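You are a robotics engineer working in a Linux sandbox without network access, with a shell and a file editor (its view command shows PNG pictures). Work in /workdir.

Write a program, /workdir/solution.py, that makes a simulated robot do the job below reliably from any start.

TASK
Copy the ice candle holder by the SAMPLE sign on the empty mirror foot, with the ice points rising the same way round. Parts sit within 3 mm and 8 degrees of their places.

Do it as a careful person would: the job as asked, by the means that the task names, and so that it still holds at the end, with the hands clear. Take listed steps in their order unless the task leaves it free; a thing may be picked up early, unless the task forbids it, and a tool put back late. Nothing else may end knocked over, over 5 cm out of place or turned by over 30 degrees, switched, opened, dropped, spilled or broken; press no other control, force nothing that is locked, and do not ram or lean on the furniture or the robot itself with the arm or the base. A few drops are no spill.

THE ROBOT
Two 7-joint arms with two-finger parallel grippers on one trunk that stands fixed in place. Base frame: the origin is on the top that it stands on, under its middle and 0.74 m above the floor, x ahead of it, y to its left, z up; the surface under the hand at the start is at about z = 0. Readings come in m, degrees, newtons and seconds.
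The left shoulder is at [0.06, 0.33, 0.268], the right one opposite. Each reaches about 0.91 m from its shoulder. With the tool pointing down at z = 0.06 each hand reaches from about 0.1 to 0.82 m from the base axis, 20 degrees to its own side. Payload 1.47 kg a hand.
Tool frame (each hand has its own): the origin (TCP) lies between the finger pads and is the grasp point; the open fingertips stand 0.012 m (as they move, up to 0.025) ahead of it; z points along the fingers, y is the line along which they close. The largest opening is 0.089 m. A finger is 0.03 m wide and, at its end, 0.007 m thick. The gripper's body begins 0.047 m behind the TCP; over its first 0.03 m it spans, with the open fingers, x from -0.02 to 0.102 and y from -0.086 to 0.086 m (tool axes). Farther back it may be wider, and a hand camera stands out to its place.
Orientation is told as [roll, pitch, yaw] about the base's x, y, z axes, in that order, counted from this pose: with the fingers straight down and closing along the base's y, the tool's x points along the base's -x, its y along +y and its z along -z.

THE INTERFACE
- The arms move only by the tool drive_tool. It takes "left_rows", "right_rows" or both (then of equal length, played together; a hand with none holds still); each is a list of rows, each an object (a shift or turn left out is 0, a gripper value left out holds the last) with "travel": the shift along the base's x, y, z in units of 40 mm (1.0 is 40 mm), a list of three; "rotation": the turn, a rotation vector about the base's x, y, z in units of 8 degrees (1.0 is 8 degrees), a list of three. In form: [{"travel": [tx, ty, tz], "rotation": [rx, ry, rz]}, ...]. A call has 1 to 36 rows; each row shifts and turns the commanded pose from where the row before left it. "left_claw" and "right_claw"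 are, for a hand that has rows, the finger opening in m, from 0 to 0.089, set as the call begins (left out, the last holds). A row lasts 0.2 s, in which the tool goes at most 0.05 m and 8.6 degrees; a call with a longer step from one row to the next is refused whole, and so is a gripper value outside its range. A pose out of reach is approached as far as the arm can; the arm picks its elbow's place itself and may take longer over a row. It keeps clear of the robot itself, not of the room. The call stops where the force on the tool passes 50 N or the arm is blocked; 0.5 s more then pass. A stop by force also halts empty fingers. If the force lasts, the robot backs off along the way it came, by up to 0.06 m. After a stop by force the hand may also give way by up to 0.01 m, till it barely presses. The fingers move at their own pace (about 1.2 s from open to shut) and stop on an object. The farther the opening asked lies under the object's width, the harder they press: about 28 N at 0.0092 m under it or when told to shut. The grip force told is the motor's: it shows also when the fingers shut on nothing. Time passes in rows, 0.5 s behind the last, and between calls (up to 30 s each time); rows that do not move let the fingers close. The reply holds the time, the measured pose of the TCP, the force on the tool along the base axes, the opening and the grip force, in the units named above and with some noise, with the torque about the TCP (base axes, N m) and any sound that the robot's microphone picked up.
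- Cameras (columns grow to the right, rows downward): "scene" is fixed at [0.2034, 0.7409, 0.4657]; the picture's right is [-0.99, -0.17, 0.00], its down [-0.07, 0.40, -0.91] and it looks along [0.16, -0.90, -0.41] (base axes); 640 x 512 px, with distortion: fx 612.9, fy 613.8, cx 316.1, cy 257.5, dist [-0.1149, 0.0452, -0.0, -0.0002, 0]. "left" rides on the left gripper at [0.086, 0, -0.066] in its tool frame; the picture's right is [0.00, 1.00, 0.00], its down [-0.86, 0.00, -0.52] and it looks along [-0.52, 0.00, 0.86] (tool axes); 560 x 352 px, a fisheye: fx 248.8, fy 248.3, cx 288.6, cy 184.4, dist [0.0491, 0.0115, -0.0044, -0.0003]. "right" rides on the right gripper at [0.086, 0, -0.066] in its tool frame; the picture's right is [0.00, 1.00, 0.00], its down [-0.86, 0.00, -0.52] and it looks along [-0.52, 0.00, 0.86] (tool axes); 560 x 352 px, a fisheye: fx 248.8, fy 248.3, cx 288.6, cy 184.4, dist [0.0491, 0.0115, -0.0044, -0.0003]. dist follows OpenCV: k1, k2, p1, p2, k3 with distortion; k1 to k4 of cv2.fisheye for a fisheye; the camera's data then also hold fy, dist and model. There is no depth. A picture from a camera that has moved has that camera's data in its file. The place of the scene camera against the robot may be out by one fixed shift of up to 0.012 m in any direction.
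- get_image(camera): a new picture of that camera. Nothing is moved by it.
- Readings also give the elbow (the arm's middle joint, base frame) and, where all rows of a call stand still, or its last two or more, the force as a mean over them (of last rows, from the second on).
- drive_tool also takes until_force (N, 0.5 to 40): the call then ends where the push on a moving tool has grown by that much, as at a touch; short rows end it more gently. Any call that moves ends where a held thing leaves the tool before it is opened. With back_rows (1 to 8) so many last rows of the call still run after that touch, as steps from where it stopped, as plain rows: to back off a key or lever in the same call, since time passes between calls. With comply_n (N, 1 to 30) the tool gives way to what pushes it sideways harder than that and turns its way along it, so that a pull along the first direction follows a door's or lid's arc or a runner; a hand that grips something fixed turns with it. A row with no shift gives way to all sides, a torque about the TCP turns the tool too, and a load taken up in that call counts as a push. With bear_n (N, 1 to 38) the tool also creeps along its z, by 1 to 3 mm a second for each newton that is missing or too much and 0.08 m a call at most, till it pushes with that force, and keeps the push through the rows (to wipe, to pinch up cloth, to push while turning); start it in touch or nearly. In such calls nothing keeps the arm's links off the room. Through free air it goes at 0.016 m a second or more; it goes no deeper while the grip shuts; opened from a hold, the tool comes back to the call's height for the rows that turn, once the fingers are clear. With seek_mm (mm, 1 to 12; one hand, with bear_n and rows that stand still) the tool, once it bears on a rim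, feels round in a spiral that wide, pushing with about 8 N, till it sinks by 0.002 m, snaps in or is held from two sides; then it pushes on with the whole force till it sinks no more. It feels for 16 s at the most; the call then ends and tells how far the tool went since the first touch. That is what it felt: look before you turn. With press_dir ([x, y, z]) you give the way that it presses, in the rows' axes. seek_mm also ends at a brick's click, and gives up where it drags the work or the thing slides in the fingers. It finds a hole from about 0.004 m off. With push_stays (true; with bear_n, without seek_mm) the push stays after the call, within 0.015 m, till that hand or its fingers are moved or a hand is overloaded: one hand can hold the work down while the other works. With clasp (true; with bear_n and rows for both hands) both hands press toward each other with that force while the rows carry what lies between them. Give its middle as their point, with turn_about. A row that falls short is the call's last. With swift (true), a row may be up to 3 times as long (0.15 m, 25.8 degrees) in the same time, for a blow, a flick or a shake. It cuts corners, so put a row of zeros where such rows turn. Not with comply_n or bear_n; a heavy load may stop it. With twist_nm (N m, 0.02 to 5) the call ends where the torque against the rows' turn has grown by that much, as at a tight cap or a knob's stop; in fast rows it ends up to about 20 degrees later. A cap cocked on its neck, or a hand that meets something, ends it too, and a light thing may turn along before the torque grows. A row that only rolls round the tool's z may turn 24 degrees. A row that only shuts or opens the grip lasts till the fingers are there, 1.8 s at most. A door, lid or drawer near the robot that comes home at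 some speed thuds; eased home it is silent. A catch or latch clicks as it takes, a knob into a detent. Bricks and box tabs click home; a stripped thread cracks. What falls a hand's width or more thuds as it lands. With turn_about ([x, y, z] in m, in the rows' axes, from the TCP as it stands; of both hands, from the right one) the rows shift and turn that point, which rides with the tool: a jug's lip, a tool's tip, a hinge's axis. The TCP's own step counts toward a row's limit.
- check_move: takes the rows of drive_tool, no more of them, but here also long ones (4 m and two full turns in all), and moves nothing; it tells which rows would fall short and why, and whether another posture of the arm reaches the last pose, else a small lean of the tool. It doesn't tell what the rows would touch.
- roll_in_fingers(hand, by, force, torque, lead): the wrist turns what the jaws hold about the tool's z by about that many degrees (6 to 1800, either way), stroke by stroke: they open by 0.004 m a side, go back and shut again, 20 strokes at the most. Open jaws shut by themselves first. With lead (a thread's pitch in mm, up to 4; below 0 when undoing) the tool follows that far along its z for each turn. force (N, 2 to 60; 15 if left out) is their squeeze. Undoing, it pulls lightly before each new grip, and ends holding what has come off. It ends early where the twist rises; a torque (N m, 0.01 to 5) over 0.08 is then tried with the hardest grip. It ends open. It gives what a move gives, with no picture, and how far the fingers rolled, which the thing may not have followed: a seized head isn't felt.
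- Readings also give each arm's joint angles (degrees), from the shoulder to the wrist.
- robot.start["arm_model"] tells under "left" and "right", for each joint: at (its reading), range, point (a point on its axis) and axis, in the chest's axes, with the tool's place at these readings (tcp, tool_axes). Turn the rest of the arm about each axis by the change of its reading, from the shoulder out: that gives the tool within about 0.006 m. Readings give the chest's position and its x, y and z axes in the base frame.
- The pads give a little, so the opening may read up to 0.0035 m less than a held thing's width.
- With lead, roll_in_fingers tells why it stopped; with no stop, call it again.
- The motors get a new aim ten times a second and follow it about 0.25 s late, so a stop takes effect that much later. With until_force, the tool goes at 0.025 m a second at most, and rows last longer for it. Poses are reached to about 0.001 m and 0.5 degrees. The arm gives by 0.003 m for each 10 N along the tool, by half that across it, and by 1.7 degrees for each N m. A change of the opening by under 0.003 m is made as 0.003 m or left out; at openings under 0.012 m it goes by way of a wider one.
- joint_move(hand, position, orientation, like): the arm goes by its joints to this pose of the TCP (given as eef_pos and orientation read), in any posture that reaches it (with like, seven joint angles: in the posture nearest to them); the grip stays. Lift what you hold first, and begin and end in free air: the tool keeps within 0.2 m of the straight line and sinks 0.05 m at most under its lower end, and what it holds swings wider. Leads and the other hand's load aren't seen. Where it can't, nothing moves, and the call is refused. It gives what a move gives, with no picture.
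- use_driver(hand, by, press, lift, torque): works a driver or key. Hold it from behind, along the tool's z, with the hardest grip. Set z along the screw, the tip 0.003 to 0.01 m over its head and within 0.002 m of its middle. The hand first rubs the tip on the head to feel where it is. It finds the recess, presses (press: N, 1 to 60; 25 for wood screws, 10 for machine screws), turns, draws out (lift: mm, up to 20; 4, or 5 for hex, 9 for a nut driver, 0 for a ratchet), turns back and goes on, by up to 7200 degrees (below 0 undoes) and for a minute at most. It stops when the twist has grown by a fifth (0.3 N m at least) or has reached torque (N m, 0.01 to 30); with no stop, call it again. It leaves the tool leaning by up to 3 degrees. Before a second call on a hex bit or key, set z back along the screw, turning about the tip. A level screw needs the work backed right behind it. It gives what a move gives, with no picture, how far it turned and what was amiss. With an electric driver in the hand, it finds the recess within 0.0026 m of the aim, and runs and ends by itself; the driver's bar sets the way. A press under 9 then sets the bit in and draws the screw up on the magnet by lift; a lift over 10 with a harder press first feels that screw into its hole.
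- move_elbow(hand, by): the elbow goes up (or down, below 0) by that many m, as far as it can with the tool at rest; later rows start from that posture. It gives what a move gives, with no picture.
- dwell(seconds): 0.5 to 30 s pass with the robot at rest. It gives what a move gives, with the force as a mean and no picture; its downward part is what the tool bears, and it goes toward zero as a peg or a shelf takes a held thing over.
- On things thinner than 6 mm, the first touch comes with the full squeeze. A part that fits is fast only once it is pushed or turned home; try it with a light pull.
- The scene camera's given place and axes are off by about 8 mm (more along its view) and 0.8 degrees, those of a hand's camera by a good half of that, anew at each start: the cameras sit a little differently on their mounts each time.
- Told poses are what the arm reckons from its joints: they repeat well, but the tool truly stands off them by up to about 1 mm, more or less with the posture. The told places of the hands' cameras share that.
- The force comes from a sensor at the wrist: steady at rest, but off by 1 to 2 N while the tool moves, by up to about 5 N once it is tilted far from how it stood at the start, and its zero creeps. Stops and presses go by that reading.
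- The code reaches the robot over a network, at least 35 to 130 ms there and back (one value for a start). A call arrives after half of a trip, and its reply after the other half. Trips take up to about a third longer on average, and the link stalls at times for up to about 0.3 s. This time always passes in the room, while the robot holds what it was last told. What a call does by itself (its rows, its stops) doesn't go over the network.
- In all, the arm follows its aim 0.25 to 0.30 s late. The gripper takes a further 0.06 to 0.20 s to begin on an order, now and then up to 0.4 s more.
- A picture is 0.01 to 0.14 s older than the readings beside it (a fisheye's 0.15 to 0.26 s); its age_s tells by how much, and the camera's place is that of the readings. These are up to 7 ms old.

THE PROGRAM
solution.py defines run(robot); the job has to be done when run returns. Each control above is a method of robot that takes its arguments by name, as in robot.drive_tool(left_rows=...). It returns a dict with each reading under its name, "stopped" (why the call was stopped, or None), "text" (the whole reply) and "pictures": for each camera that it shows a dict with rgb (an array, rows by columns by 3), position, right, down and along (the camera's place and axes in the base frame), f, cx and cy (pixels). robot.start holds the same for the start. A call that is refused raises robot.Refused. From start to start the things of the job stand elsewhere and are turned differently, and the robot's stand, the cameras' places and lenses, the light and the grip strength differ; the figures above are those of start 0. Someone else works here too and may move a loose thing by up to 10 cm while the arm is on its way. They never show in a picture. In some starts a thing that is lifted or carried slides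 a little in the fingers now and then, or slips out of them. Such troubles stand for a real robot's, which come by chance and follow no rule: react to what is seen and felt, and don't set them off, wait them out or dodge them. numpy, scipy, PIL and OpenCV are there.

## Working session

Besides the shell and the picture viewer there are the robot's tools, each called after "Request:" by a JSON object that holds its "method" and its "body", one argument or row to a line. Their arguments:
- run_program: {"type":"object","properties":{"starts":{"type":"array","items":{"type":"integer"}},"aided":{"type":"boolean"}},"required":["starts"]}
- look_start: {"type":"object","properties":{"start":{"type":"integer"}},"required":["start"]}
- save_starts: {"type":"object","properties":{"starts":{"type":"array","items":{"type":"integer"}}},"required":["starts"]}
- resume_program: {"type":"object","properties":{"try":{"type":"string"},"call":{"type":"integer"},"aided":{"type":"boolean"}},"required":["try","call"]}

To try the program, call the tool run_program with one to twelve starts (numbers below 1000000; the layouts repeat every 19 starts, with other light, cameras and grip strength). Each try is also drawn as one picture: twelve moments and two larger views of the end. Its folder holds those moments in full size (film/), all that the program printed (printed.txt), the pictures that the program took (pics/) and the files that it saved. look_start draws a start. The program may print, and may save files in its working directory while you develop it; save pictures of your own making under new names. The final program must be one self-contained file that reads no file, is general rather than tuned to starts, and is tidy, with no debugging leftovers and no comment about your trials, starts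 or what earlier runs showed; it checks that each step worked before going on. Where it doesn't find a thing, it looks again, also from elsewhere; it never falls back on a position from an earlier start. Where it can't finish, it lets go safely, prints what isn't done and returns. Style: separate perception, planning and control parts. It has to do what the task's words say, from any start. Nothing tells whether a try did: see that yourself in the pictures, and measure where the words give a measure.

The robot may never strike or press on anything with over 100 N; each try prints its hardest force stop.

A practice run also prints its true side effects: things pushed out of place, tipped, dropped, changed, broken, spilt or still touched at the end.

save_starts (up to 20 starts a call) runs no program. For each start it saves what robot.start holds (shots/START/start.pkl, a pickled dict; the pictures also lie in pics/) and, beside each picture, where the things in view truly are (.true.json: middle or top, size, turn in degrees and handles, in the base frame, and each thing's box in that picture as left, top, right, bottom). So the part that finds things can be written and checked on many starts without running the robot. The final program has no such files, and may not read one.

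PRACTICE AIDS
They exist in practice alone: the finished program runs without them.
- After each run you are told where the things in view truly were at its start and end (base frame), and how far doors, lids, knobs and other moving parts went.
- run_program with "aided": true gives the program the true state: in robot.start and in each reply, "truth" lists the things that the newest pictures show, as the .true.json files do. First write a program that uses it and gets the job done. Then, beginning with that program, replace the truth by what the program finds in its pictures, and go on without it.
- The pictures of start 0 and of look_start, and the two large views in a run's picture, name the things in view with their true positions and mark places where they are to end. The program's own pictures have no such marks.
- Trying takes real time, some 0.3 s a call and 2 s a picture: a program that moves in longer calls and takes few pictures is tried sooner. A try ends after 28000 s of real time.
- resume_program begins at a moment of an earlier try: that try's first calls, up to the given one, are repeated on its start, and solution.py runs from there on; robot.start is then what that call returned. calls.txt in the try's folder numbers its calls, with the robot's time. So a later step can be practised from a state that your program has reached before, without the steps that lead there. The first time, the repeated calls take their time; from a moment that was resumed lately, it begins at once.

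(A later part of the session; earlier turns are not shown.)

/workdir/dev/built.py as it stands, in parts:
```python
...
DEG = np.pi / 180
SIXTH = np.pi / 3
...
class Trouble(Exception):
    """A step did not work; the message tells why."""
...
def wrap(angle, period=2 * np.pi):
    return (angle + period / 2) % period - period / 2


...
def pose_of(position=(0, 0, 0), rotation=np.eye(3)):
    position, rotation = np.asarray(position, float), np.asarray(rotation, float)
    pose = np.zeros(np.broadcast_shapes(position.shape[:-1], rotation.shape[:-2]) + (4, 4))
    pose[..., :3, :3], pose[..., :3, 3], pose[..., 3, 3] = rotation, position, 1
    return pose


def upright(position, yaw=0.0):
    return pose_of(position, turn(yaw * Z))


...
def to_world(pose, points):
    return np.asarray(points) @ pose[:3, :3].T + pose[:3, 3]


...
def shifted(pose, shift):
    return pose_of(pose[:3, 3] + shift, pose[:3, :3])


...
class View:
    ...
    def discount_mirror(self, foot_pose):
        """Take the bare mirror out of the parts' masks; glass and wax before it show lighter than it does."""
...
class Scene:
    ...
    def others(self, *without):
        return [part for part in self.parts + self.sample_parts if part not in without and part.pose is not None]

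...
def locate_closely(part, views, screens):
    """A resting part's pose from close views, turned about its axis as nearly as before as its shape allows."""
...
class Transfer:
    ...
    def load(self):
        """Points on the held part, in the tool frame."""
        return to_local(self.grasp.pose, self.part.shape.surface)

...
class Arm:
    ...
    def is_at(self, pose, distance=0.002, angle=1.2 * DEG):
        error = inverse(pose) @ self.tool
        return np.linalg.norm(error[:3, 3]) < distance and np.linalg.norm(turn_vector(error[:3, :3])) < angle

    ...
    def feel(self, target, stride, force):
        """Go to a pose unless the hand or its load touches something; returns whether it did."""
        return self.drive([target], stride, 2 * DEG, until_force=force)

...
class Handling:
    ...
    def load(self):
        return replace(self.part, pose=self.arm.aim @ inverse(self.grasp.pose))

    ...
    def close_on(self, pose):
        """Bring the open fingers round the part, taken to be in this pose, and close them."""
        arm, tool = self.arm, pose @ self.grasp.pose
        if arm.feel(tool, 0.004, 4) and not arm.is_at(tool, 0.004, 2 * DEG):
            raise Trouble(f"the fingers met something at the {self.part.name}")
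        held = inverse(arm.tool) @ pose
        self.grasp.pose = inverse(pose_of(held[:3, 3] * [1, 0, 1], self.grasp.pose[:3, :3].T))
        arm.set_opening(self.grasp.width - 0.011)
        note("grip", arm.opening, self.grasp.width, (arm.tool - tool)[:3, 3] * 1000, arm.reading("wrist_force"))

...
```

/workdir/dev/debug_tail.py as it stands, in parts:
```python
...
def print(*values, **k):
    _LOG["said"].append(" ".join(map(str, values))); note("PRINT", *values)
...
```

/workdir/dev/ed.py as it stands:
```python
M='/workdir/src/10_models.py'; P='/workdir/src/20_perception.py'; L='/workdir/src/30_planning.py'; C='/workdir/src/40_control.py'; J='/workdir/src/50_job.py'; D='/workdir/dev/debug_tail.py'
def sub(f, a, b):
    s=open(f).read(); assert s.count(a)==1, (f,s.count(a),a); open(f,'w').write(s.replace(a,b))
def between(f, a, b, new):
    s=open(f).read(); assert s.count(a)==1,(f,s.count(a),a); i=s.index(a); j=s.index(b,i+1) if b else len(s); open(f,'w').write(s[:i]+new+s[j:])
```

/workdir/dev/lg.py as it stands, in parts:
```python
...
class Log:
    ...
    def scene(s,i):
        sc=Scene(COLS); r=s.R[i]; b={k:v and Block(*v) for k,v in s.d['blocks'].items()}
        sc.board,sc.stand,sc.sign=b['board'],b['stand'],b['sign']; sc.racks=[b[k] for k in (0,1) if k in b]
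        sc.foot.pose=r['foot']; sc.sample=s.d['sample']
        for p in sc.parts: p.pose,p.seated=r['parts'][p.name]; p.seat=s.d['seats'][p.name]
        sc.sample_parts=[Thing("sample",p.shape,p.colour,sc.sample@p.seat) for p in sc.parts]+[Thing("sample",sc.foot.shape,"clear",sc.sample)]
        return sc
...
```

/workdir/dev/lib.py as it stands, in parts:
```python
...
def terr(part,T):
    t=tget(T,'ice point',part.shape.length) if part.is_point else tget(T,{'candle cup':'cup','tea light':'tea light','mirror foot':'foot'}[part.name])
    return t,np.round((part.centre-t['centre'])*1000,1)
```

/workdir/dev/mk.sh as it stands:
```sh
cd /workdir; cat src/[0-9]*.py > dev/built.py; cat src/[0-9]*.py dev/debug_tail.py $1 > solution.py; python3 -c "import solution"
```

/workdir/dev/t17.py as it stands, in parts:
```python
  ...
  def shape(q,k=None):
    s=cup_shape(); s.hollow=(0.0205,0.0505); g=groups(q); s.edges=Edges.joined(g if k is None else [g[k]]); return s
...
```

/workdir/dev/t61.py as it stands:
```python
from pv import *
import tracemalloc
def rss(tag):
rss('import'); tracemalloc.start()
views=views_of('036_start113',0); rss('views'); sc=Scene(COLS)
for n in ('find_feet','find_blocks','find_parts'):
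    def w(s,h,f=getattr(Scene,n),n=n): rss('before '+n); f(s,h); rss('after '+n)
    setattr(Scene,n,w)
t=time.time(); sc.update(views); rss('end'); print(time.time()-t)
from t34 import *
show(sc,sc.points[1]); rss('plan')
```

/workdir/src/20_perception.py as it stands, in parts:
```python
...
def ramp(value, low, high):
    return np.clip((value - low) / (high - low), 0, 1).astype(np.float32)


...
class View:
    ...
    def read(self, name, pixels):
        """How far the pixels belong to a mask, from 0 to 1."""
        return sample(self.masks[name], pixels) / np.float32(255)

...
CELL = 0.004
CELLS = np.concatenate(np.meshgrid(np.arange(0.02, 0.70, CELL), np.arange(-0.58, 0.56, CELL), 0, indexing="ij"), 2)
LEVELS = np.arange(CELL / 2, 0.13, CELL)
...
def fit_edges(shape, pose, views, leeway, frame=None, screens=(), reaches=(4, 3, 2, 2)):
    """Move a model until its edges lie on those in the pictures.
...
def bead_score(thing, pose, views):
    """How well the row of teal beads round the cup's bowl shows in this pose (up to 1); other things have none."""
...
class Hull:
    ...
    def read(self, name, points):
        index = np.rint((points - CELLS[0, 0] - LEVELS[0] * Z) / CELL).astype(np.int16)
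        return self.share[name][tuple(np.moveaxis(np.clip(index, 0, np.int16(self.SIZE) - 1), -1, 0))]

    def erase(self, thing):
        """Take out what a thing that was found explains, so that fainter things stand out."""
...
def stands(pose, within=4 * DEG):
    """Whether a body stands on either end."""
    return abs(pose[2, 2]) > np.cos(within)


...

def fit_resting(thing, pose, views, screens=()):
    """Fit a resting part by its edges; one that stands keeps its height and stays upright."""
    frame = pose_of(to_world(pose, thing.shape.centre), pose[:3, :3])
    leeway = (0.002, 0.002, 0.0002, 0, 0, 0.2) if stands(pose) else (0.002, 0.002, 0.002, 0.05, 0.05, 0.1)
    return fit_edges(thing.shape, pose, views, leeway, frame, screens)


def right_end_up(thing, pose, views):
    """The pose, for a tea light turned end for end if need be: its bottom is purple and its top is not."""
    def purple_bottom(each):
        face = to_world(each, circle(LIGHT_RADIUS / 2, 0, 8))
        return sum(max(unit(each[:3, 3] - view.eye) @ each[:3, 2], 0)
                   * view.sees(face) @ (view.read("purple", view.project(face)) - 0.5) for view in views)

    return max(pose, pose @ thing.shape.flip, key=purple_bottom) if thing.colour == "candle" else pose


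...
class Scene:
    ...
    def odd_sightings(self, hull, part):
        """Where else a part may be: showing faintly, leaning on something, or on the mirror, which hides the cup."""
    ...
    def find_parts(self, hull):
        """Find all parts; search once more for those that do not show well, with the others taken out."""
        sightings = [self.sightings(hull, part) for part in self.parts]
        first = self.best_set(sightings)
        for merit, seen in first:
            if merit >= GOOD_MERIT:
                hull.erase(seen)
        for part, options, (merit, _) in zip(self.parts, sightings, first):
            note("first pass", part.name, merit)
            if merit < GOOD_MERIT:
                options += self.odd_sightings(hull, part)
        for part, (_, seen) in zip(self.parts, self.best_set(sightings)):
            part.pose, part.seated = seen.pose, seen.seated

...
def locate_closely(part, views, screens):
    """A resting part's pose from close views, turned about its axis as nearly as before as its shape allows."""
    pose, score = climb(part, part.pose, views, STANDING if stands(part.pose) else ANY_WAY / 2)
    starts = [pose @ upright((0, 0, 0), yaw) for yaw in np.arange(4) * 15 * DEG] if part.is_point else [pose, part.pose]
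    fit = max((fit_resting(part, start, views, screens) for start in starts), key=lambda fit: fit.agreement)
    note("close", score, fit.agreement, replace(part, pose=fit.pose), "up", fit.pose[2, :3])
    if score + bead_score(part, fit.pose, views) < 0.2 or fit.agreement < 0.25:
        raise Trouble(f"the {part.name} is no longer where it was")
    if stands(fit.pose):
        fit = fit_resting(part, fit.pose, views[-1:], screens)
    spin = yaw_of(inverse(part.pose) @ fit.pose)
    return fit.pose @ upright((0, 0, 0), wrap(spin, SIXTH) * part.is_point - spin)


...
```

```bash
cd /workdir/dev; export OMP_NUM_THREADS=1; PYTHONPATH=. python3 - <<'E'
from ed import *
between(P,"    def read(self, name, points):","    def erase(",'''    def read(self, name, places, offsets):
        """A colour's shares at these offsets from each of the places."""
        places, offsets = np.float32((places - CELLS[0, 0] - LEVELS[0] * Z) / CELL), np.float32(offsets / CELL)
        return self.share[name][tuple(np.int16(np.clip(places[:, [axis]] + offsets[:, axis] + 0.5, 0, size - 1))
                                      for axis, size in enumerate(self.SIZE))]

''')
between(P,"        around = to_world(pose, shell)","        guesses += [(score[i]",'''        inside, around = to_world(pose, inner), to_world(pose, shell)
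        score = (hull.read(thing.colour, places, inside) ** 2).mean(1)
        score -= (hull.read(thing.colour, places, around[around[:, 2] > 0.002]) ** 2).mean(1)
        if thing.colour == "candle":
            score *= ramp(hull.read("purple", places, inside).mean(1), 0.03, 0.15)
''')
E
grep -n "hull.read" ../src/*.py | wc -l; python3 t61.py | tail -9 | head -3;  timeout 3000 python3 sv.py 037_start114:0:3 020_start42 017_start45 018_start51 012_start32 022_start63 023_start64:0 024_start71:0 025_start74 009_start13 009_start14 009_start16 009_start17 035_start5058 035_start5034 035_start5002:0 035_start5018:0 035_start5027:0 035_start5037:0 035_start5078:0 035_start5079:0 2>&1 | tr '\n' ';' | sed 's/blocks //g; s/worst //g; s/_start/_/g'
```

```text
3
after find_parts 229408 kB peak 229408 kB traced [93, 100]
end 187140 kB peak 229068 kB traced [58, 93]
23.245136976242065
('037_114', 13)  0.8 4 54s;('037_114', 55)  0.7 4 46s;('020_42', 13)  0.9 4 66s;('020_42', 38)  0.8 4 11s;('020_42', 54)  1.5 4 11s;('017_45', 13)  1.6 4 14s;('017_45', 33)  1.3 4 12s;('018_51', 13)  0.7 4 14s;('018_51', 34)  1.3 4 10s;('018_51', 50)  1.2 4 10s;('012_32', 13)  1.3 4 13s;('022_63', 13)  2.0 4 13s;('022_63', 27)  1.4 4 9s;('022_63', 41)  1.9 4 9s;('023_64', 13)  0.8 4 54s;('024_71', 13) ;   BAD 90 mm clear ice point [ 0.8 -7.6 -5.6] tilt 132 true 48 7.6 4 17s;('025_74', 13)  1.0 4 15s;('025_74', 27)  0.9 4 12s;('025_74', 41)  0.8 4 12s;('009_13', 13)  1.0 4 14s;('009_14', 13)  0.9 4 13s;('009_16', 13)  1.0 4 13s;('009_17', 13)  1.0 4 13s;('035_5058', 13)  2.3 4 13s;('035_5058', 53)  1.9 4 11s;('035_5058', 79)  2.6 4 11s;('035_5034', 13)  0.9 4 14s;('035_5002', 13)  0.9 4 14s;('035_5018', 13) ;   BAD 54 mm teal ice point [-1.  -0.4 -0.3] tilt 96 true 90 1.0 4 13s;('035_5027', 13)  1.3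 4 13s;('035_5037', 13)  1.3 4 13s;('035_5078', 13)  1.8 4 14s;('035_5079', 13)  0.8 4 13s;
```

```bash
cd /workdir/runs; grep -B5 TROUBLE 039_start122/notes.txt | cut -c1-250; grep "plan 66" 039_start122/notes.txt | cut -c1-250
```

```text
left_wrist_force: [-0.1, 0.0, -0.2]
left_mean force: [-0.13, -0.06, -0.18]
left_wrist_torque: [0.0, -0.03, -0.0
  222 v33 close 0.9819 0.5614 66 mm cle at [118.9 -222.4 9.4] tilt 90.5 | err [0.87 0.59 -0.56] true tilt 90 up [-0.53 0.85 -0.01]
  227 v33 grip 0.012 0.02309 [0.47 -0.17 24.5] [-0.20 -0.60 1.1]
  230 v33 TROUBLE the fingers did not close on the 66 mm clear ice point
--
  339 v52 stopped  [-0.10 0.00 0.70] [0.06 0.03 -0.01]
  339 v52 down [-0.16 0.22 1.2]
  356 v53 plan 66 mm clear ice point stand 5287 right stand cost 3.62 open 0.041 len 0.019 pick [440.0 -265.0 38.8] yaw 90 lean [0.00 -30.0] place [536.0 -204.8 30.0] yaw -90 lean [-0.00 60.0]
  361 v54 close 1 0.6245 66 mm cle at [440.8 -267.4 19.3] tilt 90.3 | err [0.78 0.63 1.3] true tilt 90 up [-0.83 0.55 -0.01]
  366 v55 close 0.9179 0.5373 66 mm cle at [440.8 -266.9 17.0] tilt 90.4 | err [0.76 1.1 -1.0] true tilt 90 up [-0.99 -0.17 -0.01]
  366 v55 TROUBLE there is no room for the fingers at the 66 mm clear ice point
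  161 v25 plan 66 mm clear ice point ['stand', 'lay'] 140 None
  209 v31 plan 66 mm clear ice point lay 640 right lay cost 14.26 open 0.041 len 0.020 pick [116.6 -222.7 30.9] yaw -2 lean [0.35 28.9] place [453.8 -65.0 38.5] yaw 150 lean [0.00 30.0]
  305 v47 plan 66 mm clear ice point lay 1698 right lay cost 8.68 open 0.041 len 0.024 pick [142.3 -224.2 30.7] yaw 178 lean [-1.9 -19.4] place [440.0 -244.0 38.8] yaw -90 lean [0.00 -20.0]
  356 v53 plan 66 mm clear ice point stand 5287 right stand cost 3.62 open 0.041 len 0.019 pick [440.0 -265.0 38.8] yaw 90 lean [0.00 -30.0] place [536.0 -204.8 30.0] yaw -90 lean [-0.00 60.0]
  451 v69 plan 66 mm clear ice point stand 5333 right stand cost 3.47 open 0.041 len 0.019 pick [441.1 -264.3 39.0] yaw 91 lean [0.59 -29.7] place [524.0 -288.8 30.0] yaw -90 lean [-0.00 60.0]
  492 v75 plan 66 mm clear ice point seat 816 right seat cost 1.32 open 0.038 len 0.022 pick [524.0 -268.0 57.0] yaw 180 lean [0.00 0.00] place [356.8 -31.9 75.5] yaw 179 lean [-0.00 -0.00]
```

```bash
cd /workdir/dev; export OMP_NUM_THREADS=1; PYTHONPATH=. python3 - <<'E'
from ed import *
between(P,"def fit_resting(","def right_end_up(",'''def fit_resting(thing, pose, views, screens=()):
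    """Fit a resting part by its edges; one that stands stays upright at its height, a lying point stays on a flat."""
    leeway = (0.002, 0.002, 0.0002, 0, 0, 0.2) if stands(pose) else (0.002, 0.002, 0.002, 0.05, 0.05, 0.1)
    if thing.is_point and abs(pose[2, 2]) < np.sin(10 * DEG):
        roll = wrap(np.arctan2(pose[2, 1], pose[2, 0]), SIXTH)
        pose, leeway = pose @ upright((0, 0, 0), roll), (*leeway[:5], 0)
    frame = pose_of(to_world(pose, thing.shape.centre), pose[:3, :3])
    return fit_edges(thing.shape, pose, views, leeway, frame, screens)


''')
sub(C,'''        if arm.feel(tool, 0.004, 4) and not arm.is_at(tool, 0.004, 2 * DEG):
            raise Trouble(f"the fingers met something at the {self.part.name}")
''','''        arm.feel(tool, 0.004, 4)
        if not arm.is_at(tool, 0.004, 2.5 * DEG):
            raise Trouble(f"the fingers did not get round the {self.part.name}")
''')
E
python3 -c "import lib"; timeout 3000 python3 sv.py 039_start122 039_start126 039_start128 035_start5018:0 035_start5037:0 038_start110:0 2>&1 | tr '\n' ';' | sed 's/blocks //g; s/worst //g; s/_start/_/g'; echo; grep -h " grip " ../runs/03[589]*/notes.txt | sed 's/.*grip [^ ]* [^ ]* \[//; s/\].*//' | awk '{d=sqrt($1*$1+$2*$2+$3*$3); n++; if(d>1.5)print d} END{print n}' | tr '\n' ' '; cd ..; sh dev/mk.sh; (for i in $(seq 1 400); do free -m | awk 'NR==2{print $3}'; sleep 5; done > /tmp/mem.txt 2>&1 &)
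```

```text
('039_122', 13)  1.3 4 14s;('039_122', 47)  1.3 4 13s;('039_122', 69)  1.2 4 13s;('039_126', 13)  1.4 4 13s;('039_128', 13)  1.6 4 14s;('035_5018', 13) ;   BAD 54 mm teal ice point [-1.  -0.4 -0.3] tilt 96 true 90 1.0 4 14s;('035_5037', 13)  1.2 4 14s;('038_110', 13)  1.6 4 14s;
1.83831 1.69709 24.5051 205 
```

Request:
{"method": "run_program", "body": {
  "starts": [122,123,127,129,130,133,134,135,136,137,138,145],
  "aided": true
}}

```text
start 122: the program ran to its end; ended at 647 s after 367 calls; force stops 0; side effects: none; picture: runs/040_start122/film.png
truly, at the start (base frame, m): empty mirror foot middle [0.315, -0.056, 0.02], turned -91.0 degrees; stemmed candle cup middle [0.389, -0.353, 0.039], turned 31.0 degrees; purple tea light middle [0.453, -0.152, 0.028], turned -170.0 degrees; clear ice point middle [0.17, 0.072, 0.029], turned -107.0 degrees; teal ice point middle [0.157, 0.199, 0.027], turned -116.0 degrees; clear ice point middle [0.118, -0.223, 0.01], turned 88.0 degrees; teal ice point middle [0.124, 0.003, 0.039], turned 116.0 degrees; clear ice point middle [0.244, -0.299, 0.057], turned -91.0 degrees; teal ice point middle [0.247, -0.179, 0.063], turned -91.0 degrees; finished ice candle holder middle [0.409, 0.107, 0.064], turned -91.0 degrees; goblet stand middle [0.362, -0.192, 0.018], turned -91.0 degrees; sample sign middle [0.294, 0.14, 0.022], turned -91.0 degrees; right ice rack middle [0.245, -0.239, 0.016], turned -91.0 degrees; blue project board middle [0.325, -0.056, 0.004], turned -91.0 degrees; left ice rack middle [0.219, 0.112, 0.016], turned -91.0 degrees
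truly, at the end (base frame, m): empty mirror foot middle [0.315, -0.056, 0.02], turned -91.0 degrees; stemmed candle cup middle [0.315, -0.055, 0.05], turned 25.0 degrees; purple tea light middle [0.315, -0.056, 0.09], turned -166.0 degrees; clear ice point middle [0.274, -0.03, 0.04], turned -91.0 degrees; teal ice point middle [0.316, -0.008, 0.046], turned -91.0 degrees; clear ice point middle [0.357, -0.033, 0.052], turned 28.0 degrees; teal ice point middle [0.355, -0.08, 0.058], turned 149.0 degrees; clear ice point middle [0.313, -0.104, 0.064], turned -152.0 degrees; teal ice point middle [0.272, -0.079, 0.07], turned -31.0 degrees; red tape gun middle [0.112, 0.649, 0.029], turned 10.0 degrees; right ice rack middle [0.245, -0.239, 0.016], turned -91.0 degrees; goblet stand middle [0.362, -0.192, 0.018], turned -91.0 degrees
real 783 s, 99 pictures The candle holder is built.

start 123: the program ran to its end; ended at 621 s after 358 calls; force stops 0; side effects: none; picture: runs/040_start123/film.png
truly, at the start (base frame, m): empty mirror foot middle [0.37, -0.094, 0.02], turned -90.0 degrees; stemmed candle cup middle [0.409, -0.33, 0.039], turned 105.0 degrees; purple tea light middle [0.475, -0.135, 0.028], turned 94.0 degrees; clear ice point middle [0.195, 0.117, 0.021], turned 54.0 degrees; teal ice point middle [0.182, 0.145, 0.01], turned 99.0 degrees; clear ice point middle [0.254, -0.259, 0.041], turned 95.0 degrees; teal ice point middle [0.221, 0.047, 0.047], turned -12.0 degrees; clear ice point middle [0.306, -0.339, 0.057], turned -90.0 degrees; teal ice point middle [0.306, -0.219, 0.063], turned -90.0 degrees; finished ice candle holder middle [0.459, 0.072, 0.064], turned -90.0 degrees; sample sign middle [0.343, 0.101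, 0.022], turned -90.0 degrees; left ice rack middle [0.269, 0.071, 0.016], turned -90.0 degrees; goblet stand middle [0.421, -0.228, 0.018], turned -90.0 degrees; blue project board middle [0.38, -0.093, 0.004], turned -90.0 degrees; right ice rack middle [0.306, -0.279, 0.016], turned -90.0 degrees
truly, at the end (base frame, m): empty mirror foot middle [0.37, -0.094, 0.02], turned -90.0 degrees; stemmed candle cup middle [0.37, -0.094, 0.05], turned 102.0 degrees; purple tea light middle [0.37, -0.093, 0.09], turned 94.0 degrees; clear ice point middle [0.328, -0.07, 0.04], turned 30.0 degrees; teal ice point middle [0.369, -0.045, 0.046], turned 150.0 degrees; clear ice point middle [0.411, -0.069, 0.052], turned 90.0 degrees; teal ice point middle [0.411, -0.117, 0.058], turned -30.0 degrees; clear ice point middle [0.37, -0.141, 0.064], turned -90.0 degrees; teal ice point middle [0.328, -0.118, 0.07], turned -90.0 degrees; red tape gun middle [0.162, 0.599, 0.029], turned 10.0 degrees; right ice rack middle [0.306, -0.279, 0.016], turned -90.0 degrees; goblet stand middle [0.421, -0.228, 0.018], turned -90.0 degrees
real 717 s, 103 pictures Setback: the 42 mm clear ice point is no longer where it was. | Setback: the 42 mm clear ice point is no longer where it was. | The candle holder is built.

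start 127: the program ran to its end; ended at 452 s after 275 calls; force stops 0; side effects: none; picture: runs/040_start127/film.png
truly, at the start (base frame, m): empty mirror foot middle [0.363, 0.015, 0.02], turned -90.0 degrees; stemmed candle cup middle [0.481, -0.158, 0.039], turned 121.0 degrees; purple tea light middle [0.392, -0.233, 0.028], turned 170.0 degrees; clear ice point middle [0.225, 0.137, 0.029], turned 162.0 degrees; teal ice point middle [0.177, 0.226, 0.027], turned -11.0 degrees; clear ice point middle [0.249, -0.157, 0.041], turned 141.0 degrees; teal ice point middle [0.215, 0.032, 0.047], turned -7.0 degrees; clear ice point middle [0.298, -0.23, 0.057], turned -90.0 degrees; teal ice point middle [0.298, -0.11, 0.063], turned -90.0 degrees; finished ice candle holder middle [0.453, 0.18, 0.064], turned -90.0 degrees; goblet stand middle [0.413, -0.12, 0.018], turned -90.0 degrees; sample sign middle [0.338, 0.21, 0.022], turned -90.0 degrees; right ice rack middle [0.298, -0.17, 0.016], turned -90.0 degrees; blue project board middle [0.373, 0.015, 0.004], turned -90.0 degrees; left ice rack middle [0.263, 0.18, 0.016], turned -90.0 degrees
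truly, at the end (base frame, m): empty mirror foot middle [0.363, 0.016, 0.02], turned -90.0 degrees; stemmed candle cup middle [0.363, 0.016, 0.05], turned 117.0 degrees; purple tea light middle [0.363, 0.017, 0.09], turned 166.0 degrees; clear ice point middle [0.321, 0.04, 0.04], turned 150.0 degrees; teal ice point middle [0.364, 0.064, 0.046], turned -30.0 degrees; clear ice point middle [0.405, 0.039, 0.052], turned 150.0 degrees; teal ice point middle [0.405, -0.009, 0.058], turned -30.0 degrees; clear ice point middle [0.363, -0.032, 0.064], turned -90.0 degrees; teal ice point middle [0.322, -0.009, 0.07], turned -91.0 degrees; red tape gun middle [0.162, 0.699, 0.029], turned 10.0 degrees; sample sign middle [0.338, 0.21, 0.022], turned -90.0 degrees; finished ice candle holder middle [0.453, 0.18, 0.064], turned -90.0 degrees
real 569 s, 70 pictures The candle holder is built.

start 129: the program ran to its end; ended at 600 s after 348 calls; force stops 0; side effects: none; picture: runs/040_start129/film.png
truly, at the start (base frame, m): empty mirror foot middle [0.375, 0.002, 0.02], turned -88.0 degrees; stemmed candle cup middle [0.481, -0.203, 0.039], turned -139.0 degrees; purple tea light middle [0.405, -0.265, 0.028], turned -30.0 degrees; clear ice point middle [0.189, 0.154, 0.021], turned 81.0 degrees; teal ice point middle [0.193, 0.223, 0.027], turned 121.0 degrees; clear ice point middle [0.206, -0.165, 0.033], turned 41.0 degrees; teal ice point middle [0.174, 0.113, 0.01], turned -103.0 degrees; clear ice point middle [0.317, -0.245, 0.057], turned -88.0 degrees; teal ice point middle [0.314, -0.125, 0.063], turned -88.0 degrees; finished ice candle holder middle [0.46, 0.169, 0.064], turned -88.0 degrees; goblet stand middle [0.429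, -0.132, 0.018], turned -88.0 degrees; sample sign middle [0.344, 0.196, 0.022], turned -88.0 degrees; right ice rack middle [0.315, -0.185, 0.016], turned -88.0 degrees; left ice rack middle [0.27, 0.164, 0.016], turned -88.0 degrees; blue project board middle [0.385, 0.002, 0.004], turned -88.0 degrees
truly, at the end (base frame, m): empty mirror foot middle [0.375, 0.002, 0.02], turned -89.0 degrees; stemmed candle cup middle [0.375, 0.002, 0.05], turned -145.0 degrees; purple tea light middle [0.376, 0.003, 0.09], turned -22.0 degrees; clear ice point middle [0.333, 0.026, 0.04], turned 91.0 degrees; teal ice point middle [0.374, 0.051, 0.046], turned 151.0 degrees; clear ice point middle [0.416, 0.027, 0.052], turned -29.0 degrees; teal ice point middle [0.417, -0.021, 0.058], turned -149.0 degrees; clear ice point middle [0.376, -0.046, 0.064], turned -89.0 degrees; teal ice point middle [0.334, -0.022, 0.07], turned -89.0 degrees; red tape gun middle [0.162, 0.699, 0.029], turned 10.0 degrees; sample sign middle [0.344, 0.196, 0.022], turned -88.0 degrees; right ice rack middle [0.315, -0.185, 0.016], turned -88.0 degrees
real 703 s, 95 pictures Setback: the 90 mm clear ice point slipped out of the fingers. | The candle holder is built.

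start 130: the program ran to its end; ended at 437 s after 250 calls; force stops 0; side effects: none; picture: runs/040_start130/film.png
truly, at the start (base frame, m): empty mirror foot middle [0.358, 0.029, 0.02], turned -91.0 degrees; stemmed candle cup middle [0.473, -0.221, 0.039], turned -128.0 degrees; purple tea light middle [0.352, -0.247, 0.028], turned -110.0 degrees; clear ice point middle [0.26, 0.196, 0.033], turned -91.0 degrees; teal ice point middle [0.308, 0.284, 0.035], turned -94.0 degrees; clear ice point middle [0.291, -0.155, 0.045], turned -91.0 degrees; teal ice point middle [0.229, 0.076, 0.047], turned -114.0 degrees; clear ice point middle [0.29, -0.215, 0.057], turned -91.0 degrees; teal ice point middle [0.291, -0.095, 0.063], turned -91.0 degrees; finished ice candle holder middle [0.45, 0.193, 0.064], turned -91.0 degrees; goblet stand middle [0.406, -0.106, 0.018], turned -91.0 degrees; sample sign middle [0.335, 0.225, 0.022], turned -91.0 degrees; left ice rack middle [0.26, 0.196, 0.016], turned -91.0 degrees; right ice rack middle [0.291, -0.155, 0.016], turned -91.0 degrees; blue project board middle [0.368, 0.029, 0.004], turned -91.0 degrees
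truly, at the end (base frame, m): empty mirror foot middle [0.358, 0.029, 0.02], turned -91.0 degrees; stemmed candle cup middle [0.358, 0.03, 0.05], turned -121.0 degrees; purple tea light middle [0.358, 0.029, 0.09], turned -111.0 degrees; clear ice point middle [0.317, 0.054, 0.04], turned -90.0 degrees; teal ice point middle [0.359, 0.077, 0.046], turned -91.0 degrees; clear ice point middle [0.399, 0.053, 0.052], turned -90.0 degrees; teal ice point middle [0.399, 0.005, 0.058], turned -91.0 degrees; clear ice point middle [0.357, -0.018, 0.064], turned -91.0 degrees; teal ice point middle [0.316, 0.006, 0.07], turned -91.0 degrees; red tape gun middle [0.162, 0.699, 0.029], turned 10.0 degrees; sample sign middle [0.335, 0.225, 0.022], turned -91.0 degrees; finished ice candle holder middle [0.45, 0.193, 0.064], turned -91.0 degrees
real 536 s, 67 pictures The candle holder is built.

start 133: the program ran to its end; ended at 548 s after 302 calls; force stops 0; side effects: none; picture: runs/040_start133/film.png
truly, at the start (base frame, m): empty mirror foot middle [0.352, 0.019, 0.02], turned -95.0 degrees; stemmed candle cup middle [0.468, -0.132, 0.039], turned -71.0 degrees; purple tea light middle [0.418, -0.246, 0.028], turned 95.0 degrees; clear ice point middle [0.267, 0.193, 0.033], turned -95.0 degrees; teal ice point middle [0.225, 0.236, 0.035], turned -48.0 degrees; clear ice point middle [0.23, -0.142, 0.041], turned 133.0 degrees; teal ice point middle [0.166, 0.127, 0.01], turned 82.0 degrees; clear ice point middle [0.265, -0.219, 0.057], turned -95.0 degrees; teal ice point middle [0.276, -0.099, 0.063], turned -95.0 degrees; finished ice candle holder middle [0.457, 0.175, 0.064], turned -95.0 degrees; goblet stand middle [0.39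, -0.12, 0.018], turned -95.0 degrees; sample sign middle [0.345, 0.216, 0.022], turned -95.0 degrees; left ice rack middle [0.267, 0.193, 0.016], turned -95.0 degrees; right ice rack middle [0.271, -0.159, 0.016], turned -95.0 degrees; blue project board middle [0.362, 0.018, 0.004], turned -95.0 degrees
truly, at the end (base frame, m): empty mirror foot middle [0.352, 0.019, 0.02], turned -95.0 degrees; stemmed candle cup middle [0.352, 0.019, 0.05], turned -77.0 degrees; purple tea light middle [0.353, 0.019, 0.09], turned 95.0 degrees; clear ice point middle [0.312, 0.046, 0.04], turned -95.0 degrees; teal ice point middle [0.356, 0.067, 0.046], turned -36.0 degrees; clear ice point middle [0.396, 0.039, 0.052], turned 145.0 degrees; teal ice point middle [0.392, -0.008, 0.058], turned -35.0 degrees; clear ice point middle [0.348, -0.029, 0.064], turned -156.0 degrees; teal ice point middle [0.308, -0.001, 0.07], turned -95.0 degrees; red tape gun middle [0.162, 0.699, 0.029], turned 10.0 degrees; sample sign middle [0.345, 0.216, 0.022], turned -95.0 degrees; finished ice candle holder middle [0.457, 0.175, 0.064], turned -95.0 degrees
real 647 s, 79 pictures The candle holder is built.

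start 134: the program ran to its end; ended at 480 s after 287 calls; force stops 0; side effects: none; picture: runs/040_start134/film.png
truly, at the start (base frame, m): empty mirror foot middle [0.362, -0.04, 0.02], turned -91.0 degrees; stemmed candle cup middle [0.506, -0.217, 0.039], turned -167.0 degrees; purple tea light middle [0.361, -0.304, 0.028], turned -178.0 degrees; clear ice point middle [0.176, 0.2, 0.021], turned -152.0 degrees; teal ice point middle [0.297, 0.304, 0.01], turned -69.0 degrees; clear ice point middle [0.219, -0.204, 0.041], turned 56.0 degrees; teal ice point middle [0.163, 0.088, 0.039], turned 132.0 degrees; clear ice point middle [0.294, -0.285, 0.057], turned -91.0 degrees; teal ice point middle [0.295, -0.165, 0.063], turned -91.0 degrees; goblet stand middle [0.41, -0.176, 0.018], turned -91.0 degrees; right ice rack middle [0.295, -0.225, 0.016], turned -91.0 degrees; finished ice candle holder middle [0.454, 0.124, 0.064], turned -91.0 degrees; sample sign middle [0.339, 0.155, 0.022], turned -91.0 degrees; left ice rack middle [0.264, 0.126, 0.016], turned -91.0 degrees; blue project board middle [0.372, -0.041, 0.004], turned -91.0 degrees
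truly, at the end (base frame, m): empty mirror foot middle [0.362, -0.04, 0.02], turned -91.0 degrees; stemmed candle cup middle [0.362, -0.04, 0.05], turned -156.0 degrees; purple tea light middle [0.363, -0.04, 0.09], turned 178.0 degrees; clear ice point middle [0.32, -0.015, 0.04], turned 90.0 degrees; teal ice point middle [0.362, 0.008, 0.046], turned -90.0 degrees; clear ice point middle [0.403, -0.016, 0.052], turned 150.0 degrees; teal ice point middle [0.403, -0.065, 0.058], turned 89.0 degrees; clear ice point middle [0.361, -0.088, 0.064], turned -151.0 degrees; teal ice point middle [0.32, -0.064, 0.07], turned -91.0 degrees; red tape gun middle [0.162, 0.649, 0.029], turned 10.0 degrees; right ice rack middle [0.294, -0.225, 0.016], turned -91.0 degrees
real 584 s, 73 pictures The candle holder is built.

start 135: the program ran to its end; ended at 656 s after 461 calls; force stops 0; side effects: none; picture: runs/040_start135/film.png
truly, at the start (base frame, m): empty mirror foot middle [0.325, -0.096, 0.02], turned -89.0 degrees; stemmed candle cup middle [0.442, -0.139, 0.039], turned -177.0 degrees; purple tea light middle [0.433, -0.308, 0.028], turned -104.0 degrees; clear ice point middle [0.145, 0.068, 0.01], turned 122.0 degrees; teal ice point middle [0.145, 0.103, 0.01], turned -82.0 degrees; clear ice point middle [0.154, -0.291, 0.033], turned -178.0 degrees; teal ice point middle [0.144, -0.017, 0.039], turned -180.0 degrees; clear ice point middle [0.264, -0.342, 0.057], turned -89.0 degrees; teal ice point middle [0.262, -0.222, 0.063], turned -89.0 degrees; goblet stand middle [0.377, -0.23, 0.018], turned -89.0 degrees; finished ice candle holder middle [0.413, 0.07, 0.064], turned -89.0 degrees; right ice rack middle [0.263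, -0.282, 0.016], turned -89.0 degrees; sample sign middle [0.298, 0.099, 0.022], turned -89.0 degrees; blue project board middle [0.335, -0.096, 0.004], turned -89.0 degrees; left ice rack middle [0.223, 0.068, 0.016], turned -89.0 degrees
truly, at the end (base frame, m): empty mirror foot middle [0.325, -0.096, 0.02], turned -89.0 degrees; stemmed candle cup middle [0.325, -0.096, 0.05], turned -171.0 degrees; purple tea light middle [0.326, -0.096, 0.09], turned -98.0 degrees; clear ice point middle [0.283, -0.073, 0.04], turned -89.0 degrees; teal ice point middle [0.325, -0.048, 0.046], turned 31.0 degrees; clear ice point middle [0.366, -0.072, 0.052], turned 151.0 degrees; teal ice point middle [0.367, -0.12, 0.058], turned 151.0 degrees; clear ice point middle [0.326, -0.144, 0.064], turned -150.0 degrees; teal ice point middle [0.283, -0.12, 0.07], turned -29.0 degrees; right ice rack middle [0.263, -0.282, 0.016], turned -89.0 degrees; red tape gun middle [0.112, 0.599, 0.029], turned 10.0 degrees; goblet stand middle [0.377, -0.23, 0.018], turned -89.0 degrees
real 823 s, 97 pictures The candle holder is built.

start 136: the program ran to its end; ended at 431 s after 251 calls; force stops 0; side effects: none; picture: runs/040_start136/film.png
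truly, at the start (base frame, m): empty mirror foot middle [0.363, 0.015, 0.02], turned -90.0 degrees; stemmed candle cup middle [0.365, -0.214, 0.039], turned 98.0 degrees; purple tea light middle [0.482, -0.243, 0.028], turned -142.0 degrees; clear ice point middle [0.194, 0.119, 0.021], turned -3.0 degrees; teal ice point middle [0.196, 0.255, 0.027], turned 131.0 degrees; clear ice point middle [0.201, -0.136, 0.033], turned 173.0 degrees; teal ice point middle [0.264, 0.078, 0.047], turned -156.0 degrees; clear ice point middle [0.298, -0.23, 0.057], turned -90.0 degrees; teal ice point middle [0.298, -0.11, 0.063], turned -90.0 degrees; finished ice candle holder middle [0.453, 0.18, 0.064], turned -90.0 degrees; goblet stand middle [0.413, -0.12, 0.018], turned -90.0 degrees; sample sign middle [0.338, 0.21, 0.022], turned -90.0 degrees; right ice rack middle [0.298, -0.17, 0.016], turned -90.0 degrees; left ice rack middle [0.263, 0.18, 0.016], turned -90.0 degrees; blue project board middle [0.373, 0.015, 0.004], turned -90.0 degrees
truly, at the end (base frame, m): empty mirror foot middle [0.363, 0.015, 0.02], turned -90.0 degrees; stemmed candle cup middle [0.363, 0.016, 0.05], turned 100.0 degrees; purple tea light middle [0.364, 0.015, 0.09], turned -149.0 degrees; clear ice point middle [0.322, 0.039, 0.04], turned -29.0 degrees; teal ice point middle [0.363, 0.063, 0.046], turned 150.0 degrees; clear ice point middle [0.404, 0.039, 0.052], turned 150.0 degrees; teal ice point middle [0.405, -0.009, 0.058], turned -150.0 degrees; clear ice point middle [0.363, -0.032, 0.064], turned -90.0 degrees; teal ice point middle [0.321, -0.009, 0.07], turned -91.0 degrees; red tape gun middle [0.162, 0.699, 0.029], turned 10.0 degrees; sample sign middle [0.338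, 0.21, 0.022], turned -90.0 degrees; finished ice candle holder middle [0.453, 0.18, 0.064], turned -90.0 degrees
real 528 s, 67 pictures The candle holder is built.

start 137: the program ran to its end; ended at 427 s after 253 calls; force stops 0; side effects: none; picture: runs/040_start137/film.png
truly, at the start (base frame, m): empty mirror foot middle [0.363, 0.013, 0.02], turned -89.0 degrees; stemmed candle cup middle [0.406, -0.254, 0.039], turned 162.0 degrees; purple tea light middle [0.496, -0.242, 0.028], turned 53.0 degrees; clear ice point middle [0.304, 0.136, 0.029], turned -13.0 degrees; teal ice point middle [0.277, 0.314, 0.035], turned -116.0 degrees; clear ice point middle [0.224, -0.157, 0.041], turned 3.0 degrees; teal ice point middle [0.221, 0.114, 0.047], turned -19.0 degrees; clear ice point middle [0.301, -0.233, 0.057], turned -89.0 degrees; teal ice point middle [0.299, -0.113, 0.063], turned -89.0 degrees; goblet stand middle [0.415, -0.122, 0.018], turned -89.0 degrees; right ice rack middle [0.3, -0.173, 0.016], turned -89.0 degrees; finished ice candle holder middle [0.451, 0.179, 0.064], turned -89.0 degrees; sample sign middle [0.336, 0.208, 0.022], turned -89.0 degrees; left ice rack middle [0.261, 0.177, 0.016], turned -89.0 degrees; blue project board middle [0.373, 0.013, 0.004], turned -89.0 degrees
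truly, at the end (base frame, m): empty mirror foot middle [0.363, 0.013, 0.02], turned -89.0 degrees; stemmed candle cup middle [0.363, 0.013, 0.05], turned 162.0 degrees; purple tea light middle [0.364, 0.013, 0.09], turned 47.0 degrees; clear ice point middle [0.321, 0.037, 0.04], turned -29.0 degrees; teal ice point middle [0.362, 0.061, 0.046], turned -89.0 degrees; clear ice point middle [0.404, 0.037, 0.052], turned 30.0 degrees; teal ice point middle [0.405, -0.011, 0.058], turned -30.0 degrees; clear ice point middle [0.364, -0.035, 0.064], turned -90.0 degrees; teal ice point middle [0.322, -0.011, 0.07], turned -90.0 degrees; red tape gun middle [0.162, 0.699, 0.029], turned 10.0 degrees; sample sign middle [0.336, 0.208, 0.022], turned -89.0 degrees; finished ice candle holder middle [0.451, 0.179, 0.064], turned -89.0 degrees
real 542 s, 67 pictures The candle holder is built.

start 138: the program ran to its end; ended at 475 s after 280 calls; force stops 0; side effects: none; picture: runs/040_start138/film.png
truly, at the start (base frame, m): empty mirror foot middle [0.405, -0.014, 0.02], turned 87.0 degrees; stemmed candle cup middle [0.464, -0.29, 0.039], turned -57.0 degrees; purple tea light middle [0.511, -0.131, 0.028], turned -126.0 degrees; clear ice point middle [0.177, 0.153, 0.01], turned 101.0 degrees; teal ice point middle [0.241, 0.284, 0.035], turned 135.0 degrees; clear ice point middle [0.227, -0.201, 0.041], turned 168.0 degrees; teal ice point middle [0.223, 0.075, 0.047], turned -49.0 degrees; clear ice point middle [0.315, -0.267, 0.057], turned -87.0 degrees; teal ice point middle [0.308, -0.147, 0.063], turned -87.0 degrees; finished ice candle holder middle [0.446, 0.151, 0.064], turned -87.0 degrees; goblet stand middle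 [0.424, -0.151, 0.018], turned -87.0 degrees; sample sign middle [0.33, 0.174, 0.022], turned -87.0 degrees; right ice rack middle [0.312, -0.207, 0.016], turned -87.0 degrees; blue project board middle [0.376, -0.018, 0.004], turned -87.0 degrees; left ice rack middle [0.256, 0.14, 0.016], turned -87.0 degrees
truly, at the end (base frame, m): empty mirror foot middle [0.405, -0.014, 0.02], turned 87.0 degrees; stemmed candle cup middle [0.405, -0.014, 0.05], turned -56.0 degrees; purple tea light middle [0.406, -0.014, 0.09], turned -123.0 degrees; clear ice point middle [0.364, 0.011, 0.04], turned 147.0 degrees; teal ice point middle [0.407, 0.033, 0.046], turned 87.0 degrees; clear ice point middle [0.447, 0.007, 0.052], turned 87.0 degrees; teal ice point middle [0.445, -0.041, 0.058], turned -33.0 degrees; clear ice point middle [0.403, -0.062, 0.064], turned -93.0 degrees; teal ice point middle [0.362, -0.036, 0.07], turned -94.0 degrees; red tape gun middle [0.162, 0.649, 0.029], turned 10.0 degrees; right ice rack middle [0.311, -0.207, 0.016], turned -87.0 degrees
real 575 s, 73 pictures The candle holder is built.

start 145: the program ran to its end; ended at 953 s after 551 calls; force stops 0; side effects: none; picture: runs/040_start145/film.png
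truly, at the start (base frame, m): empty mirror foot middle [0.37, -0.065, 0.02], turned -87.0 degrees; stemmed candle cup middle [0.482, -0.33, 0.039], turned 118.0 degrees; purple tea light middle [0.496, -0.211, 0.028], turned 78.0 degrees; clear ice point middle [0.171, 0.1, 0.01], turned 53.0 degrees; teal ice point middle [0.161, 0.178, 0.01], turned -53.0 degrees; clear ice point middle [0.185, -0.31, 0.01], turned 98.0 degrees; teal ice point middle [0.324, 0.029, 0.047], turned -75.0 degrees; clear ice point middle [0.318, -0.314, 0.057], turned -87.0 degrees; teal ice point middle [0.312, -0.194, 0.063], turned -87.0 degrees; finished ice candle holder middle [0.451, 0.104, 0.064], turned -87.0 degrees; sample sign middle [0.334, 0.128, 0.022], turned -87.0 degrees; goblet stand middle [0.427, -0.198, 0.018], turned -87.0 degrees; right ice rack middle [0.315, -0.254, 0.016], turned -87.0 degrees; left ice rack middle [0.261, 0.094, 0.016], turned -87.0 degrees; blue project board middle [0.38, -0.065, 0.004], turned -87.0 degrees
truly, at the end (base frame, m): empty mirror foot middle [0.37, -0.065, 0.02], turned -87.0 degrees; stemmed candle cup middle [0.37, -0.065, 0.05], turned 115.0 degrees; purple tea light middle [0.37, -0.066, 0.09], turned 73.0 degrees; clear ice point middle [0.327, -0.043, 0.04], turned 153.0 degrees; teal ice point middle [0.366, -0.017, 0.046], turned -87.0 degrees; clear ice point middle [0.41, -0.039, 0.052], turned 153.0 degrees; teal ice point middle [0.412, -0.087, 0.058], turned -87.0 degrees; clear ice point middle [0.372, -0.113, 0.064], turned -86.0 degrees; teal ice point middle [0.329, -0.092, 0.07], turned -88.0 degrees; red tape gun middle [0.162, 0.599, 0.029], turned 10.0 degrees; right ice rack middle [0.314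, -0.254, 0.016], turned -87.0 degrees; goblet stand middle [0.427, -0.198, 0.018], turned -87.0 degrees
real 1052 s, 143 pictures Setback: the 42 mm clear ice point slipped out of the fingers. | Setback: the 90 mm clear ice point slipped out of the fingers. | The candle holder is built.
```

```bash
cd /workdir/dev; export OMP_NUM_THREADS=1; PYTHONPATH=. python3 - <<'E'
from ed import *
sub(P,"    if score + bead_score(part, fit.pose, views) < 0.2 or fit.agreement < 0.25:","    if score + bead_score(part, fit.pose, views) < (0.2 if fit.agreement > 0.25 else 0.65):")
sub(P,"options += self.odd_sightings(hull, part)","options.extend(self.odd_sightings(hull, part))")
E
cat > mg.py <<'E'
import glob,sys,re
R={'close score':[], 'close agree':[], 'foot':[], 'seat point':[], 'seat cup':[], 'seat light':[], 'survey foot':[], 'first':[], 'downs':[]}
for f in [f for a in sys.argv[1:] for f in glob.glob(f'/workdir/runs/{a}*/notes.txt')]:
    run=f.split('/')[3].replace('start','')
    for l in open(f):
        w=l.split()
        if len(w)<4 or not w[1].startswith('v'): continue
        t=f'{run}:{w[1]}'
        if w[2]=='close': R['close score'].append((float(w[3]),t)); R['close agree'].append((float(w[4]),t,w[3]))
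        if w[2]=='foot' and int(w[-1])>=15: R['foot'].append((float(w[-2]),t,w[-1]))
        if w[2]=='survey': R['survey foot'].append((float(w[-1]),t))
        if w[2]=='first': R['first'].append((float(w[-1]),t,w[4]))
        if w[2]=='seated?':
            e=[float(x) for x in re.search(r'err \[(.*?)\]',l)[1].split()]; m=float(re.search(r' (\S+) \[[^\]]*\] \S+$',l)[1])
            if max(map(abs,e))<3: R['seat '+('cup' if 'candle' in l else 'light' if 'light' in l else 'point')].append((m,t))
for k,v in R.items(): print(k,len(v),sorted(v)[:4])
E
python3 mg.py 038 039 040
```

```text
Traceback (most recent call last):
  File "/workdir/dev/mg.py", line 14, in <module>
    e=[float(x) for x in re.search(r'err \[(.*?)\]',l)[1].split()]; m=float(re.search(r' (\S+) \[[^\]]*\] \S+$',l)[1])
                         ~~~~~~~~~~~~~~~~~~~~~~~~~~~~~^^^
TypeError: 'NoneType' object is not subscriptable
```

```bash
cd /workdir/dev; sed -i "s/if w\[2\]=='seated?':/if w[2]=='seated?' and 'err [' in l:/" mg.py; python3 mg.py 038 039 040
```

```text
close score 481 [(0.2354, '040_135:v57'), (0.2694, '040_135:v56'), (0.4284, '038_113:v39'), (0.4297, '040_133:v51')]
close agree 481 [(0.2388, '040_123:v29', '0.9578'), (0.2483, '040_123:v14', '0.9663'), (0.275, '039_125:v14', '0.735'), (0.2943, '040_129:v14', '0.9659')]
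foot 607 [(0.03775, '038_110:v84', '34'), (0.326, '038_115:v17', '114'), (0.3295, '039_124:v18', '88'), (0.3393, '040_134:v17', '113')]
seat point 177 [(0.9633, '040_136:v66'), (0.9746, '038_110:v99'), (0.9935, '038_110:v46'), (0.9952, '039_125:v69')]
seat cup 28 [(0.5054, '039_126:v120'), (0.5251, '040_135:v96'), (0.5321, '040_145:v142'), (0.5428, '038_113:v82')]
seat light 27 [(1.009, '039_120:v66'), (1.01, '040_123:v102'), (1.013, '040_136:v66'), (1.032, '039_128:v78')]
survey foot 39 [(0.3668, '040_145:v127'), (0.3783, '040_129:v73'), (0.401, '038_113:v60'), (0.4036, '039_121:v70')]
first 1 [(1.048, '038_110:v80', '90')]
downs 0 []
```

```bash
cd /workdir/dev; export OMP_NUM_THREADS=1; grep " v5[67] close" ../runs/040_start135/notes.txt | cut -c1-150; cat > t62.py <<'E'
from lg import *
import built
from multiprocessing import Pool
def go(run):
    L=Log(run); out=[]; rs=np.random.default_rng(1)
    rows=[l.split() for l in open(f'/workdir/runs/{run}/notes.txt') if ' close ' in l and ' err ' in l]
    prev=None
    for w in rows:
        i=int(w[1][1:]); sc=L.scene(i); p=[p for p in sc.parts if p.name.startswith(w[5]+' ')][0]
        views=[L[i-1],L[i]] if prev==i-1 else [L[i]]; prev=i
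        L[i].discount_mirror(sc.foot.pose); base=p.pose
        for d in (0,0.008,0.015,0.03,0.06):
            a=rs.uniform(0,7); p.pose=shifted(base,(d*np.cos(a),d*np.sin(a),0)); n=[]; built.note=lambda *a:n.append(a)
            try: locate_closely(p,views,sc.others(p))
            except Trouble: pass
            _,s,ag,q=n[0][:4]; e=np.abs(terr(q,L.R[i]['truth'])[1]).max()
            out.append((run,i,p.name[:3],d,e,s,bead_score(p,q.pose,views),ag,len(views)))
    return out
if __name__=='__main__':
    with Pool(2) as p: R=sum(p.map(go,['040_start123','040_start135','040_start129','040_start133','039_start125','040_start145','040_start122','040_start138']),[])
    pickle.dump(R,open('/tmp/close.pkl','wb'))
    for nv in (1,2):
        T=np.array([r[5:8] for r in R if r[3]==0 and r[8]==nv]); F=np.array([r[5:8] for r in R if r[4]>5 and r[8]==nv])
        rules={'old':lambda s,b,a:(s+b>.2)&(a>.25),'new':lambda s,b,a:s+b>np.where(a>.25,.2,.65),'sum.65':lambda s,b,a:s+b+a>.65,'sum.75':lambda s,b,a:s+b+a>.75,'s+2a>1':lambda s,b,a:s+b+2*a>1}
        print(nv,len(T),len(F),'true min sum',np.sort(T.sum(1))[:3],np.sort(T@[1,1,2])[:3],{k:(int((~f(*T.T)).sum()),int(f(*F.T).sum())) for k,f in rules.items()})
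E
time python3 t62.py
```

```text
  397 v56 close 0.2694 0.3448 66 mm cle at [157.3 -289.9 33.2] tilt 0.0 | err [3.3 1.1 0.17] true tilt 0 yawerr 2 up [0.00 0.00 1.0]
  400 v57 close 0.2354 0.4544 66 mm cle at [153.9 -291.2 33.4] tilt 0.0 | err [-0.08 -0.18 0.39] true tilt 0 yawerr -2 up [0.00 -0.00 1.0]
1 88 235 true min sum [0.61 1.01 1.14] [0.96 1.28 1.43] {'old': (2, 13), 'new': (0, 13), 'sum.65': (1, 8), 'sum.75': (1, 5), 's+2a>1': (1, 5)}
2 86 229 true min sum [0.69 0.98 1.03] [1.14 1.41 1.47] {'old': (0, 5), 'new': (0, 5), 'sum.65': (0, 2), 'sum.75': (1, 0), 's+2a>1': (0, 1)}
real	0m56.995s
user	1m42.625s
sys	0m0.652s
```

```bash
cd /workdir/dev; python3 - <<'E'
import pickle,numpy as np
R=pickle.load(open('/tmp/close.pkl','rb'))
for nv in (1,2):
    F=np.array([r[5:8] for r in R if r[4]>5 and r[8]==nv])
    print(nv,[(t,int((F@[1,1,2]>t).sum())) for t in (.7,.75,.8,.85,.9,1)])
print([(r[2],r[3],round(r[4]),*np.round(r[5:8],2).tolist()) for r in R if r[4]>5 and r[8]==2 and r[5]+r[6]+2*r[7]>.8])
E
```

```text
1 [(0.7, 19), (0.75, 16), (0.8, 14), (0.85, 12), (0.9, 10), (1, 5)]
2 [(0.7, 9), (0.75, 8), (0.8, 7), (0.85, 2), (0.9, 2), (1, 1)]
[('42 ', 0.06, 66, 0.21, 0.0, 0.3), ('78 ', 0.015, 11, 0.33, 0.0, 0.37), ('78 ', 0.03, 28, 0.3, 0.0, 0.26), ('tea', 0.015, 13, 0.39, 0.0, 0.26), ('66 ', 0.03, 24, 0.33, 0.0, 0.26), ('102', 0.015, 9, 0.36, 0.0, 0.24), ('78 ', 0.015, 6, 0.36, 0.0, 0.24)]
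```

```bash
cd /workdir/dev; PYTHONPATH=. python3 - <<'E'
from ed import *
sub(P,"    if score + bead_score(part, fit.pose, views) < (0.2 if fit.agreement > 0.25 else 0.65):","    if score + bead_score(part, fit.pose, views) + 2 * fit.agreement < 0.85:")
E
python3 final.py; cp ../solution.py ../backup/final_v2.py; rm ../backup/final_v2_candidate.py; grep -n "note(\|\.held\b\|pickle\|open(" ../solution.py; (for i in $(seq 1 400); do free -m | awk 'NR==2{print $3}'; sleep 5; done > /tmp/mem2.txt 2>&1 &)
```

```text
2199 lines
```

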